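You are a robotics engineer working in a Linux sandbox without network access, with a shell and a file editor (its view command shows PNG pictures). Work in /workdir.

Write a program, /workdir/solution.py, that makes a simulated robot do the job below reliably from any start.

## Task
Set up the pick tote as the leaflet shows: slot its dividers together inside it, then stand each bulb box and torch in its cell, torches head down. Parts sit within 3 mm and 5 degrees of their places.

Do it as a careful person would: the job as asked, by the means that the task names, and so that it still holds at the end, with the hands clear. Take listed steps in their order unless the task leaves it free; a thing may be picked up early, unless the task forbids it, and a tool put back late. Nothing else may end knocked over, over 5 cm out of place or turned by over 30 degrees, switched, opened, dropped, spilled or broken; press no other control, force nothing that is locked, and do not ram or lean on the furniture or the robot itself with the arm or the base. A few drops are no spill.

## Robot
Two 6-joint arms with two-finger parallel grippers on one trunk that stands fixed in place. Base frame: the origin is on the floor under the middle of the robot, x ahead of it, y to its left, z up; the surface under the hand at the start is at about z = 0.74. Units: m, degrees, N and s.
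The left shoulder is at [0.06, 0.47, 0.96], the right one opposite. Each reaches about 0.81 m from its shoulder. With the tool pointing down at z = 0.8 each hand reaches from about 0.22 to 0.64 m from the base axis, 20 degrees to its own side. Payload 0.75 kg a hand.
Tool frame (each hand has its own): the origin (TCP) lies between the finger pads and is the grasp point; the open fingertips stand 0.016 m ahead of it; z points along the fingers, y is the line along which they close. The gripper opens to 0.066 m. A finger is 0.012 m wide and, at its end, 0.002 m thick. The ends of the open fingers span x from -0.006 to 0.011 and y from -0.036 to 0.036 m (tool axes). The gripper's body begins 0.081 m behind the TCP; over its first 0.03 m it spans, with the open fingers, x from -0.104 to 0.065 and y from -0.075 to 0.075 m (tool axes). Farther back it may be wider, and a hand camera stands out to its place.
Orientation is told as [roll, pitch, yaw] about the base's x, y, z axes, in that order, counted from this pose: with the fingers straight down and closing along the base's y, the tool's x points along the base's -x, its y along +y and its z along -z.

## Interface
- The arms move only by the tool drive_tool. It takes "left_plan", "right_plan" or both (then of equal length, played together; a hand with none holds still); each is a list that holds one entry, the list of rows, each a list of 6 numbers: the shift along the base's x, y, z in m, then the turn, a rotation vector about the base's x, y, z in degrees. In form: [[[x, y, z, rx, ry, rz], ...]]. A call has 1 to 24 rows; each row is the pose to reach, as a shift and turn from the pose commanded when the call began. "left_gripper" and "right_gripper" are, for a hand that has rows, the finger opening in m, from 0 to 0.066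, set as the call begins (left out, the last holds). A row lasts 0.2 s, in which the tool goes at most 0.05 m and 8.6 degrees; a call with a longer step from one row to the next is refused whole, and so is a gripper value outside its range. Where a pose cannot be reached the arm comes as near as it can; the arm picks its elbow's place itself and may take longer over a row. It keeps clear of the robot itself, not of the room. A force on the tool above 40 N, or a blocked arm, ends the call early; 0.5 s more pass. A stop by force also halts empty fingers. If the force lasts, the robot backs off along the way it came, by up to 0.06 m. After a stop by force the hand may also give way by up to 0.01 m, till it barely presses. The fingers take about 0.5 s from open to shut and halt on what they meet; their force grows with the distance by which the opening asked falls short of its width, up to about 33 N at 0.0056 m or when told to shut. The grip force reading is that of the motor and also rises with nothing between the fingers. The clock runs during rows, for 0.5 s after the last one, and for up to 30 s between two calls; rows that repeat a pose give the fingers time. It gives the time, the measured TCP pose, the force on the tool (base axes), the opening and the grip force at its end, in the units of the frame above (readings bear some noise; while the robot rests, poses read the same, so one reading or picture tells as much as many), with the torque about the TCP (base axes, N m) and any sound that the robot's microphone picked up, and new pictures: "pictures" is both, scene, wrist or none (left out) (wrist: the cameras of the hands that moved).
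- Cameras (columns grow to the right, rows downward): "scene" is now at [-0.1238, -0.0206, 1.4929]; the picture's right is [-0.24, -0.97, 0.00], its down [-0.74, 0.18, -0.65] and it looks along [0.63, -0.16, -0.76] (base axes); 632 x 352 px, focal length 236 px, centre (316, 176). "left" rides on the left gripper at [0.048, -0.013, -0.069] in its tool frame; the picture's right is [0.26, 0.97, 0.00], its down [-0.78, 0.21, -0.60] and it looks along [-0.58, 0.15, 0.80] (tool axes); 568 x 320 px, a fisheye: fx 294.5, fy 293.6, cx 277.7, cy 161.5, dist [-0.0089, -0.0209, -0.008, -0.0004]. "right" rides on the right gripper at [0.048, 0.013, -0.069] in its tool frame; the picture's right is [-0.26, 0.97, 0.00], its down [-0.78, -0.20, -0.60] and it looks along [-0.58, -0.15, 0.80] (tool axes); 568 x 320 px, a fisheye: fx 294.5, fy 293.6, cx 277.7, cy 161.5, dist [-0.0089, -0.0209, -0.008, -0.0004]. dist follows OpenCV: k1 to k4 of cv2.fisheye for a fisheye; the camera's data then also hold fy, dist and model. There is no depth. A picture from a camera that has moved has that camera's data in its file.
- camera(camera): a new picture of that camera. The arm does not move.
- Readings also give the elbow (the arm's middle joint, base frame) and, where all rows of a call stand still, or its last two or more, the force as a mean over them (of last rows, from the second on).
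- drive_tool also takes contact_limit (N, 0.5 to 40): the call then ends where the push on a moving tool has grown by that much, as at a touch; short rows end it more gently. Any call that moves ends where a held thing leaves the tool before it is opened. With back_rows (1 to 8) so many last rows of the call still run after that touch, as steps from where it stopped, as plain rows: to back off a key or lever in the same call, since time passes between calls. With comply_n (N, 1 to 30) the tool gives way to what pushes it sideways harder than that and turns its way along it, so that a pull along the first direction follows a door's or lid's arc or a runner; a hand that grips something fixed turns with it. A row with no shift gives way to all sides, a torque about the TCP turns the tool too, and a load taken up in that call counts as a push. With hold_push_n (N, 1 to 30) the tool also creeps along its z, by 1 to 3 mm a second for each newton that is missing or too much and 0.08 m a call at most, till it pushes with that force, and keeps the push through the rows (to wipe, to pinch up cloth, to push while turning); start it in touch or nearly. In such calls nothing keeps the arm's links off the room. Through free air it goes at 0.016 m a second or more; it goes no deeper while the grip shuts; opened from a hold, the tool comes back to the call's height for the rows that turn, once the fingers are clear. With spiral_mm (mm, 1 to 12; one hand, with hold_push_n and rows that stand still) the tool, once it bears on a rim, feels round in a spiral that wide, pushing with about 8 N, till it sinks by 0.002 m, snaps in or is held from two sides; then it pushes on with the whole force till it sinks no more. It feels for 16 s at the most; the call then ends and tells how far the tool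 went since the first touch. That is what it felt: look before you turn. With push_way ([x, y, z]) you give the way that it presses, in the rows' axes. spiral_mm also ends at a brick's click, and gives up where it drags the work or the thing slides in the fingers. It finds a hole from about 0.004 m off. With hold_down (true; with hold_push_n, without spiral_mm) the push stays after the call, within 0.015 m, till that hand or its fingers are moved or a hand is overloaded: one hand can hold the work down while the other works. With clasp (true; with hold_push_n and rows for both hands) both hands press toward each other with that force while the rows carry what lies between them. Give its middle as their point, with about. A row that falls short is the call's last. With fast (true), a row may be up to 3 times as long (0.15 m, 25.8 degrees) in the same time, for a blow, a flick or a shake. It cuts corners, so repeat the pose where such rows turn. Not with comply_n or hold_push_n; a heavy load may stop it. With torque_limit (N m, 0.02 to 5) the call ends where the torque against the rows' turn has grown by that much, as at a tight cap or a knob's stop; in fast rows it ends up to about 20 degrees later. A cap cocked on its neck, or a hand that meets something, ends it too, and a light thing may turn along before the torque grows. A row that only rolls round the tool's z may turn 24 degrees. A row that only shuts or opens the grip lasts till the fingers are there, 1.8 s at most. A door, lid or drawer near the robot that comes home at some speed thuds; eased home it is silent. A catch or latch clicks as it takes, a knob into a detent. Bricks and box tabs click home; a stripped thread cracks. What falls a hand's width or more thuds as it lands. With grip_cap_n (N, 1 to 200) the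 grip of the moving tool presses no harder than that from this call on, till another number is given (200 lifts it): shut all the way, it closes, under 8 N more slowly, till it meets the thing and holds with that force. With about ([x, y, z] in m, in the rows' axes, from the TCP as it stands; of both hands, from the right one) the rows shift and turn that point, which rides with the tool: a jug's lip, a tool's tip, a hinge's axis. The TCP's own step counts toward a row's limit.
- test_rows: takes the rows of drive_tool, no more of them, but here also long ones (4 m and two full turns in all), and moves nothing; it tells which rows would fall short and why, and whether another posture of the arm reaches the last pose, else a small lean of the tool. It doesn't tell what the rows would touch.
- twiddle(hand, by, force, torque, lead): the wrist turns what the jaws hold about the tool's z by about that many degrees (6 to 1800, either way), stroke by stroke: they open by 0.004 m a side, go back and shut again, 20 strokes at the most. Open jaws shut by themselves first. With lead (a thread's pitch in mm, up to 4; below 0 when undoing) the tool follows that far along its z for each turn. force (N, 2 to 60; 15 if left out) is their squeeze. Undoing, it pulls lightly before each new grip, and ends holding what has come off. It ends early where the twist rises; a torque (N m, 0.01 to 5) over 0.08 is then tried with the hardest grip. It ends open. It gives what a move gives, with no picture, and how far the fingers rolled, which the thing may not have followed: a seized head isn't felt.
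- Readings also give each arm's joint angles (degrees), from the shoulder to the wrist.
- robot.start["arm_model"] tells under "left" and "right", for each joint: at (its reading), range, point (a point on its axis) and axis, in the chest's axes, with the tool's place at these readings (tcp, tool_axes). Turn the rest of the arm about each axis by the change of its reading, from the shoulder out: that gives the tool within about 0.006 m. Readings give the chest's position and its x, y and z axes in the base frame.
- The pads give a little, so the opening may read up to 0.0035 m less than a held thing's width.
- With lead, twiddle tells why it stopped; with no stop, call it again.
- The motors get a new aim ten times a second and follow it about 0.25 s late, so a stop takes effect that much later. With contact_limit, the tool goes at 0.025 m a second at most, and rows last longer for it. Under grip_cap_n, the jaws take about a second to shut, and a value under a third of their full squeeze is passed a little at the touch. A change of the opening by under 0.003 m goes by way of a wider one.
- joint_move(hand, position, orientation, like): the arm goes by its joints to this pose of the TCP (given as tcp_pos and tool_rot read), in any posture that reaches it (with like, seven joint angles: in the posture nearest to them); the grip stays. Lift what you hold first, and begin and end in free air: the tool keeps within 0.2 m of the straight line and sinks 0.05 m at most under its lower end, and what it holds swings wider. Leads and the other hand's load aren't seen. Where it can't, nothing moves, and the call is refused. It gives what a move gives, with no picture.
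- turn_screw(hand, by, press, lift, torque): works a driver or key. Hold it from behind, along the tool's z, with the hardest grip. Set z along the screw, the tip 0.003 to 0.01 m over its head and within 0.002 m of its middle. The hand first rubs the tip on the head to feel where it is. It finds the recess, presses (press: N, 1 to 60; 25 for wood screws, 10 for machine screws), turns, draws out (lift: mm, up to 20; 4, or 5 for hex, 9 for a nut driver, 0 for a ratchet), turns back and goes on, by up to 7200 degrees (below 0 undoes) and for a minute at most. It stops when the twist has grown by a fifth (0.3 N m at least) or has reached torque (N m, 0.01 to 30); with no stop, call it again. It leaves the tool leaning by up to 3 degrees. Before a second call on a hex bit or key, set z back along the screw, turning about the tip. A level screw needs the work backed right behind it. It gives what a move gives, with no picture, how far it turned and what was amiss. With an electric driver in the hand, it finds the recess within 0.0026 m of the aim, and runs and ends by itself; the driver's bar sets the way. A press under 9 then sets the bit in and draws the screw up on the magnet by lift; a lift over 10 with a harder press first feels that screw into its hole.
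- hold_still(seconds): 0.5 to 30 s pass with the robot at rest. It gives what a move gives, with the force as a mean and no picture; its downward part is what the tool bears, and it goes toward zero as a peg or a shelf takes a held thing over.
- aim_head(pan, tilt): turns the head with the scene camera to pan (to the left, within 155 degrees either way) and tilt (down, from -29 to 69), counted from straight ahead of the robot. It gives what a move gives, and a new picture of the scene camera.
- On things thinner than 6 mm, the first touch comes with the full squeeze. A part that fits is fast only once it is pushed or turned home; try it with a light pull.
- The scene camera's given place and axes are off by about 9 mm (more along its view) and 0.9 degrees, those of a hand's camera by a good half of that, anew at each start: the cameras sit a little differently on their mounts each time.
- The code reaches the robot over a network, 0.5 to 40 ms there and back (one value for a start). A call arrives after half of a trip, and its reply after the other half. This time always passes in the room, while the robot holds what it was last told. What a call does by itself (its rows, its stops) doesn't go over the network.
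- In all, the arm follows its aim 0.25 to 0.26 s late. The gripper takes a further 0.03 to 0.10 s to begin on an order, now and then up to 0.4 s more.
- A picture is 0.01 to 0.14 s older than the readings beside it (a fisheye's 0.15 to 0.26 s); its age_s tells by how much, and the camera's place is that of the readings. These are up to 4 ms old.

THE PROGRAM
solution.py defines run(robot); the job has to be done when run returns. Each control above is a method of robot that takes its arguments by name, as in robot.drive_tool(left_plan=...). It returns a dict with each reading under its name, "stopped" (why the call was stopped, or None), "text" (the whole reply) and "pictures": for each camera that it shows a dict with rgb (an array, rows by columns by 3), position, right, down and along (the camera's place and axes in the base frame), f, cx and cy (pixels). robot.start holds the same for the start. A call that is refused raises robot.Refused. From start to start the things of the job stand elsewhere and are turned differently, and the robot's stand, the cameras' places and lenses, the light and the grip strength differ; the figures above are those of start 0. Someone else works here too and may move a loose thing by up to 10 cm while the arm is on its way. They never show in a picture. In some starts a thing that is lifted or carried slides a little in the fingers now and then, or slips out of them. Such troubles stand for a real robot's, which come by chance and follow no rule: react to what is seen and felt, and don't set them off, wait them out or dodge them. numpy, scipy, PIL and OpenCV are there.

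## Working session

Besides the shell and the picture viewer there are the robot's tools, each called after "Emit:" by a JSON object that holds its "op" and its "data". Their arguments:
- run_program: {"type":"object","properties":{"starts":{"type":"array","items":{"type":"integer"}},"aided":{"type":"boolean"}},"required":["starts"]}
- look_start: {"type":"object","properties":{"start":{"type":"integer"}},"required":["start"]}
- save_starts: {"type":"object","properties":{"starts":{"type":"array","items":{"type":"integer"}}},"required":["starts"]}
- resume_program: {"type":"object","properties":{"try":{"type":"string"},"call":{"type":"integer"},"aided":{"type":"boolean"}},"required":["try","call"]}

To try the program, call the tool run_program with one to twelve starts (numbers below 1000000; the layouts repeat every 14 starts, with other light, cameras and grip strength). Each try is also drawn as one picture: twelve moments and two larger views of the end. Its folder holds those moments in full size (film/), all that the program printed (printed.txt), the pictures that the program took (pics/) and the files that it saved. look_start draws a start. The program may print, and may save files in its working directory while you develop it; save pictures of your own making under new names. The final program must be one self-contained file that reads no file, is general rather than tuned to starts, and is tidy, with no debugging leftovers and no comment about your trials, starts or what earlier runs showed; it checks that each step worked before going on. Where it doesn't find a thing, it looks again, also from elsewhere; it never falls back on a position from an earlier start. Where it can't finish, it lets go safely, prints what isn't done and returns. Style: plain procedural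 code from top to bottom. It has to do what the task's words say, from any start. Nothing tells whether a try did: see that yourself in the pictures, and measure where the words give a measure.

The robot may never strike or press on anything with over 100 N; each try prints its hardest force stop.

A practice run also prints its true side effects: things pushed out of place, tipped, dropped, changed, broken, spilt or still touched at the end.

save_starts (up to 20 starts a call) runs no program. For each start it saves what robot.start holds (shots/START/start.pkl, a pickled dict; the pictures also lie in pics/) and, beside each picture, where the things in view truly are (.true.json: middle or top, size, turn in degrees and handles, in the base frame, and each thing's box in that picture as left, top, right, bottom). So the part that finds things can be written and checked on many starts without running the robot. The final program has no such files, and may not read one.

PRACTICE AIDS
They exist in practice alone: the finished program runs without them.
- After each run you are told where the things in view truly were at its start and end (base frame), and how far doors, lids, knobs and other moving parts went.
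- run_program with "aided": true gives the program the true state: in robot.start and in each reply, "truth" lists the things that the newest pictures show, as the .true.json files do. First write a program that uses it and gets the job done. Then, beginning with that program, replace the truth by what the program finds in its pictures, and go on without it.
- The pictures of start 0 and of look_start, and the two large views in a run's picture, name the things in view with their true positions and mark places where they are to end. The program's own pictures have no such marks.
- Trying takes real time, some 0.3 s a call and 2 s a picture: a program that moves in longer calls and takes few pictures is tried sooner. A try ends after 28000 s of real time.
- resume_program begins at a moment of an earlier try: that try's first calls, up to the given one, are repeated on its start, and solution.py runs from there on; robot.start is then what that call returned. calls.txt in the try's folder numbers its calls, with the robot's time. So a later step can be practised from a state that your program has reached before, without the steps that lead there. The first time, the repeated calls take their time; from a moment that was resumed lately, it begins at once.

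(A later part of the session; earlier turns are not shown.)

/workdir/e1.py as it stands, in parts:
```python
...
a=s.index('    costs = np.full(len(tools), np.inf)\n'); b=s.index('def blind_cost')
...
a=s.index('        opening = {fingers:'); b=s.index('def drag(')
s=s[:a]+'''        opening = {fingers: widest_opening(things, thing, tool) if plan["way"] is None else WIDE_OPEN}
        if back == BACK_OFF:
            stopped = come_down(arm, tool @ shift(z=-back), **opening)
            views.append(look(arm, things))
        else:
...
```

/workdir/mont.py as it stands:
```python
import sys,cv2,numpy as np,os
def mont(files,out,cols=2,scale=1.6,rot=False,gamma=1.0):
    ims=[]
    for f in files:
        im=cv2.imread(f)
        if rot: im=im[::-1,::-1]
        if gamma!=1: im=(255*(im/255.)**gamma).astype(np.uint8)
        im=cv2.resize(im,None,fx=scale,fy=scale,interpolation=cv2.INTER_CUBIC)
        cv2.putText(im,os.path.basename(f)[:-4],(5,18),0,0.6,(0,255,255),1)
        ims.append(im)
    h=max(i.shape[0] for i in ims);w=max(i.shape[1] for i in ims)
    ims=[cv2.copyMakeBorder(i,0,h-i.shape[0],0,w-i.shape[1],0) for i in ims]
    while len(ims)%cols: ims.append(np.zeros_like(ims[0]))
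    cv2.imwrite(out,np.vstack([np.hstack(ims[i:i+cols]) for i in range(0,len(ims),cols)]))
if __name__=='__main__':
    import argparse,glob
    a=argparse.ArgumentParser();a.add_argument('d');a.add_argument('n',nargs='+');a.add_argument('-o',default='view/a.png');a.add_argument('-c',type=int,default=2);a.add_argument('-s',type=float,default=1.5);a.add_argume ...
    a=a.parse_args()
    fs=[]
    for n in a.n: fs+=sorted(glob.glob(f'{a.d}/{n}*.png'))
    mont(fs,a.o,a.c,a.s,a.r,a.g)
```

```bash
cd /workdir && ls runs/024_start110/pics/*.png | sed 's/.*\///' | awk -F_ '$1>=590' | tr '\n' ' '; tail -130 runs/024_start110/calls.txt | awk '{printf "%s:%s:%s ", $1,$2,substr($4,1,5)}'; python3 - <<'E'
import cv2,glob,numpy as np,os
fs=[f for f in sorted(glob.glob('runs/024_start110/pics/*.png')) if 625<=int(os.path.basename(f)[:3])<=735]
ims=[]
for f in fs:
    im=cv2.imread(f); im=(255*(im/255.)**0.7).astype(np.uint8); im=cv2.resize(im,(400,225))
    cv2.putText(im,os.path.basename(f)[:-4],(5,16),0,0.5,(0,255,255),1); ims.append(im)
while len(ims)%5: ims.append(np.zeros_like(ims[0]))
cv2.imwrite('view/a.png',np.vstack([np.hstack(ims[i:i+5]) for i in range(0,len(ims),5)]))
E
```

```text
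590_right.png 595_right.png 596_scene.png 599_right.png 606_right.png 611_right.png 614_right.png 617_right.png 620_right.png 625_right.png 628_right.png 639_right.png 643_left.png 644_scene.png 647_left.png 654_left.png 657_left.png 660_left.png 663_left.png 666_left.png 673_left.png 679_right.png 680_scene.png 683_right.png 691_right.png 694_right.png 697_right.png 700_right.png 703_right.png 708_right.png 711_right.png 714_right.png 717_right.png 720_right.png 723_right.png 727_right.png 732_right.png 735_right.png 738_right.png 741_right.png 746_right.png 748_scene.png 751_right.png 754_right.png 757_right.png 758_scene.png 761_right.png 768_right.png 772_right.png 775_right.png 778_right.png 781_right.png 785_right.png 790_right.png 796_left.png 797_scene.png 800_left.png 807_left.png 810_left.png 813_left.png 816_left.png 819_left.png 828_left.png 831_left.png 835_right.png 838_right.png 659:1083.8:camer 660:1091.0:drive 661:1092.0:hold_ 662:1092.0:camer 663:1099.3:drive 664:1100.3:hold_ 665:1100.3:camer 666:1107.2:drive 667:1108.3:hold_ 668:1108.3:camer 669:1115.5:drive 670:1116.5:hold_ 671:1116.5:camer 672:1124.6:drive 673:1125.6:hold_ 674:1125.6:camer 675:1133.5:drive 676:1134.9:drive 677:1135.9:hold_ 678:1135.9:camer 679:1142.8:drive 680:1143.9:drive 681:1144.9:hold_ 682:1144.9:camer 683:1150.8:drive 684:1151.8:hold_ 685:1151.8:camer 686:1160.0:drive 687:1161.0:hold_ 688:1161.0:camer 689:1168.2:drive 690:1169.2:hold_ 691:1169.2:camer 692:1175.8:drive 693:1177.1:drive 694:1179.7:drive 695:1180.7:hold_ 696:1180.7:camer 697:1185.8:drive 698:1185.9:camer 699:1190.2:drive 700:1191.2:hold_ 701:1191.2:camer 702:1194.5:drive 703:1195.5:hold_ 704:1195.5:camer 705:1204.3:drive 706:1205.3:hold_ 707:1205.3:camer 708:1205.6:camer 709:1208.8:drive 710:1209.8:hold_ 711:1209.8:camer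 712:1212.4:drive 713:1214.5:drive 714:1215.8:drive 715:1217.8:drive 716:1220.7:drive 717:1221.7:hold_ 718:1221.7:camer 719:1226.3:drive 720:1230.3:drive 721:1231.3:hold_ 722:1231.3:camer 723:1234.7:drive 724:1235.7:hold_ 725:1235.7:camer 726:1238.4:drive 727:1239.4:hold_ 728:1239.4:camer 729:1248.4:drive 730:1249.4:hold_ 731:1249.4:camer 732:1251.0:drive 733:1252.2:drive 734:1253.2:hold_ 735:1253.2:camer 736:1254.7:drive 737:1256.1:drive 738:1258.6:drive 739:1259.6:hold_ 740:1259.6:camer 741:1267.2:drive 742:1272.1:drive 743:1276.9:drive 744:1277.9:hold_ 745:1277.9:camer 746:1278.2:camer 747:1280.2:drive 748:1281.2:hold_ 749:1281.2:camer 750:1283.8:drive 751:1285.7:drive 752:1287.0:drive 753:1289.0:drive 754:1291.9:drive 755:1292.9:hold_ 756:1292.9:camer 757:1296.5:drive 758:1297.5:hold_ 759:1297.5:camer 760:1301.1:drive 761:1302.1:hold_ 762:1302.1:camer 763:1304.6:drive 764:1305.6:hold_ 765:1305.6:camer 766:1309.0:drive 767:1310.0:hold_ 768:1310.0:camer 769:1312.6:drive 770:1314.1:drive 771:1315.2:drive 772:1316.7:drive 773:1318.5:drive 774:1319.8:drive 775:1322.3:drive 776:1323.3:hold_ 777:1323.3:camer 778:1326.2:drive 779:1327.2:hold_ 780:1327.2:camer 781:1331.0:drive 782:1335.6:drive 783:1336.6:hold_ 784:1336.6:camer 785:1339.7:drive 786:1340.8:hold_ 787:1340.8:camer 788:1350.7:drive 
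```

View /workdir/view/a.png

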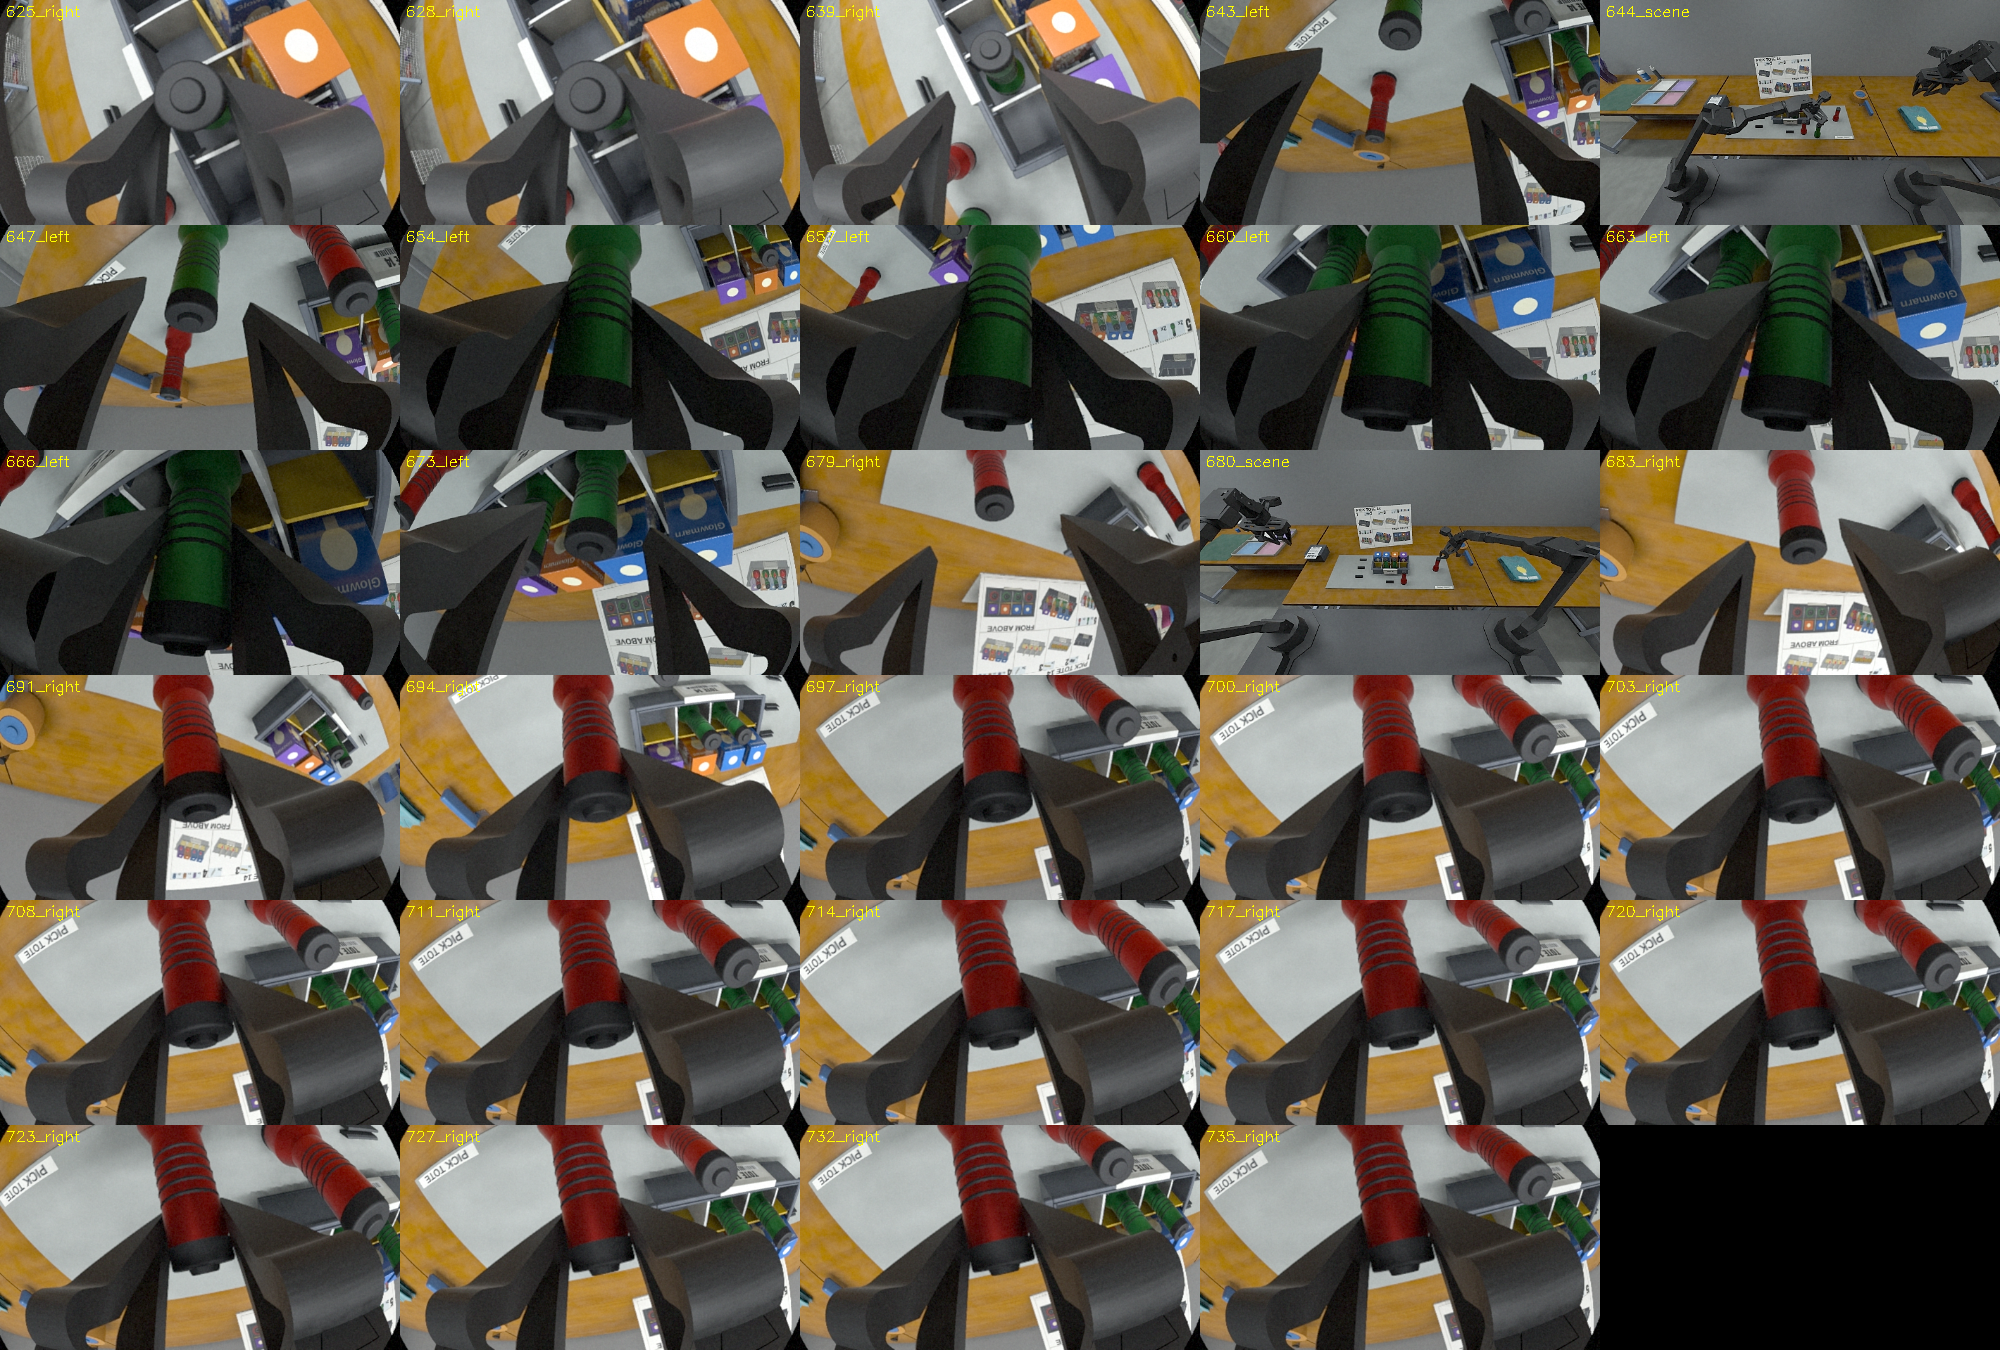

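```bash
cd /workdir && python3 mont.py runs/024_start110/pics 691 735 738 741 746 748 751 754 757 758 761 768 -c 3 -s 1.05 -g 0.7; sed -n 1824,1905p solution.py
```

```text
def limb_points(arm, joints):
    """Points along the forearm and at the corners of the hand."""
    elbow, wrist, tool = arm_poses(arm["hand"], joints, arm["calibration"])
    return np.concatenate([np.linspace(elbow[..., :3, 3], wrist[..., :3, 3], 8, axis=-2), carried(tool, HAND_POINTS[::4]), carried(tool, HAND_TIPS)], -2)


def watch(arm, things, base, place):
    """Brings the other hand's camera to where it sees the face of the held divider over a place, if there is such a spot."""
    other, goal, best = arm["other"], base["pose"] @ place, (-0.3, None)
    taken = limb_points(arm, joints_to(arm, np.stack([tool_for(arm, base, place, height) for height in (0, 0.07, 0.14)]))).reshape(-1, 3)
    target = goal[:3, 3] + 0.075 * UP
    for distance in (0.27, 0.32, 0.37):
        joints, ways = viewpoints(other, things, target, distance)
        merits = np.abs(ways @ goal[:3, 0]) - 2 * distance - 0.0005 * np.abs(joints[:, 5]) - (ways[:, 2] < -0.75)
        for k in np.argsort(-merits)[:40]:
            on_the_way = limb_points(other, np.linspace(other["joints"], joints[k], 6)).reshape(-1, 1, 3)
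            if merits[k] > best[0] and length(on_the_way - taken).min() > 0.1:
                best = merits[k], joints[k]
    if best[1] is not None:
        arm["watched"] = not travel(other, things, best[1], **{other["hand"] + "_gripper": WIDE_OPEN})


def can_put(arm, base, place):
    """Whether the hand still holds its load, and can take it down to a place as it sits in the fingers now."""
    return (holds(arm) and not (arm["lost_tote"] and base["kind"] == "tote")
            and all(joint_room(joints_to(arm, tool_for(arm, base, place, height))) > -3 for height in (0, 0.057)))


def steer(arm, things, base, place, height, tolerance):
    """Brings the load to a height over a place, by sight."""
    for _ in range(4):
        if not can_put(arm, base, place):
            break
        settle(arm, tool_for(arm, base, place, height), carried(arm["in_hand"], arm["load"]["shape"]["corners"]), 0.8 * tolerance)
        look(arm, things)
        miss = length(load_miss(arm, tool_for(arm, base, place, height)) * SIDEWAYS_FIRST).max()
        if miss < tolerance:
            break


def thread_in(arm, base, place):
    """Lowers a divider past the rim and the ribs in short steps, and works it sideways where it rests on them."""
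    lead = np.zeros(3)
    for height in (0.0525, 0.0485, 0.0445, 0.04):
        tool = tool_for(arm, base, place, height)
        for _ in range(5):
            stopped = glide(arm, shift(*lead) @ tool, 0.1, free=False)
            miss = load_miss(arm, tool)
            if stopped or length(miss * SIDEWAYS_FIRST).max() < (0.0012 if height > 0.045 else 0.0018):
                break
            lead = np.clip(lead - 0.4 * miss.mean(0) * [1, 1, 0], -0.002, 0.002)
        if stopped or miss[:, 2].mean() > 0.0035:
            return "caught"
    return None


def lower(arm, things, base, place):
    """Lowers the load in stages to just over a place. Returns False if it caught on something or slipped out.

    A divider that is deep in its slots does not count as caught, since drawing it out again could lift the tote.
    """
    slotted = arm["load"]["kind"] in DIVIDERS
    come_down(arm, tool_for(arm, base, place, 0.057))
    steer(arm, things, base, place, 0.056, 0.0016 if slotted else 0.003)
    for height in (0.04, 0.0035):
        if not can_put(arm, base, place):
            return False
        if slotted and base["kind"] == "tote" and height > 0.01:
            stopped = thread_in(arm, base, place)
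        else:
            stopped = glide(arm, tool_for(arm, base, place, height), 0.1, free=not slotted)
        look(arm, things)
        allowed = 0.018 if slotted and base["kind"] == "tote" and height < 0.01 else 0.005
        if stopped or load_miss(arm, tool_for(arm, base, place, height))[:, 2].max() > allowed:
            return False
    if not slotted and length(load_miss(arm, tool_for(arm, base, place, height)) * SIDEWAYS_FIRST).max() > 0.0018:
        steer(arm, things, base, place, height, 0.0018)
    return can_put(arm, base, place)
```

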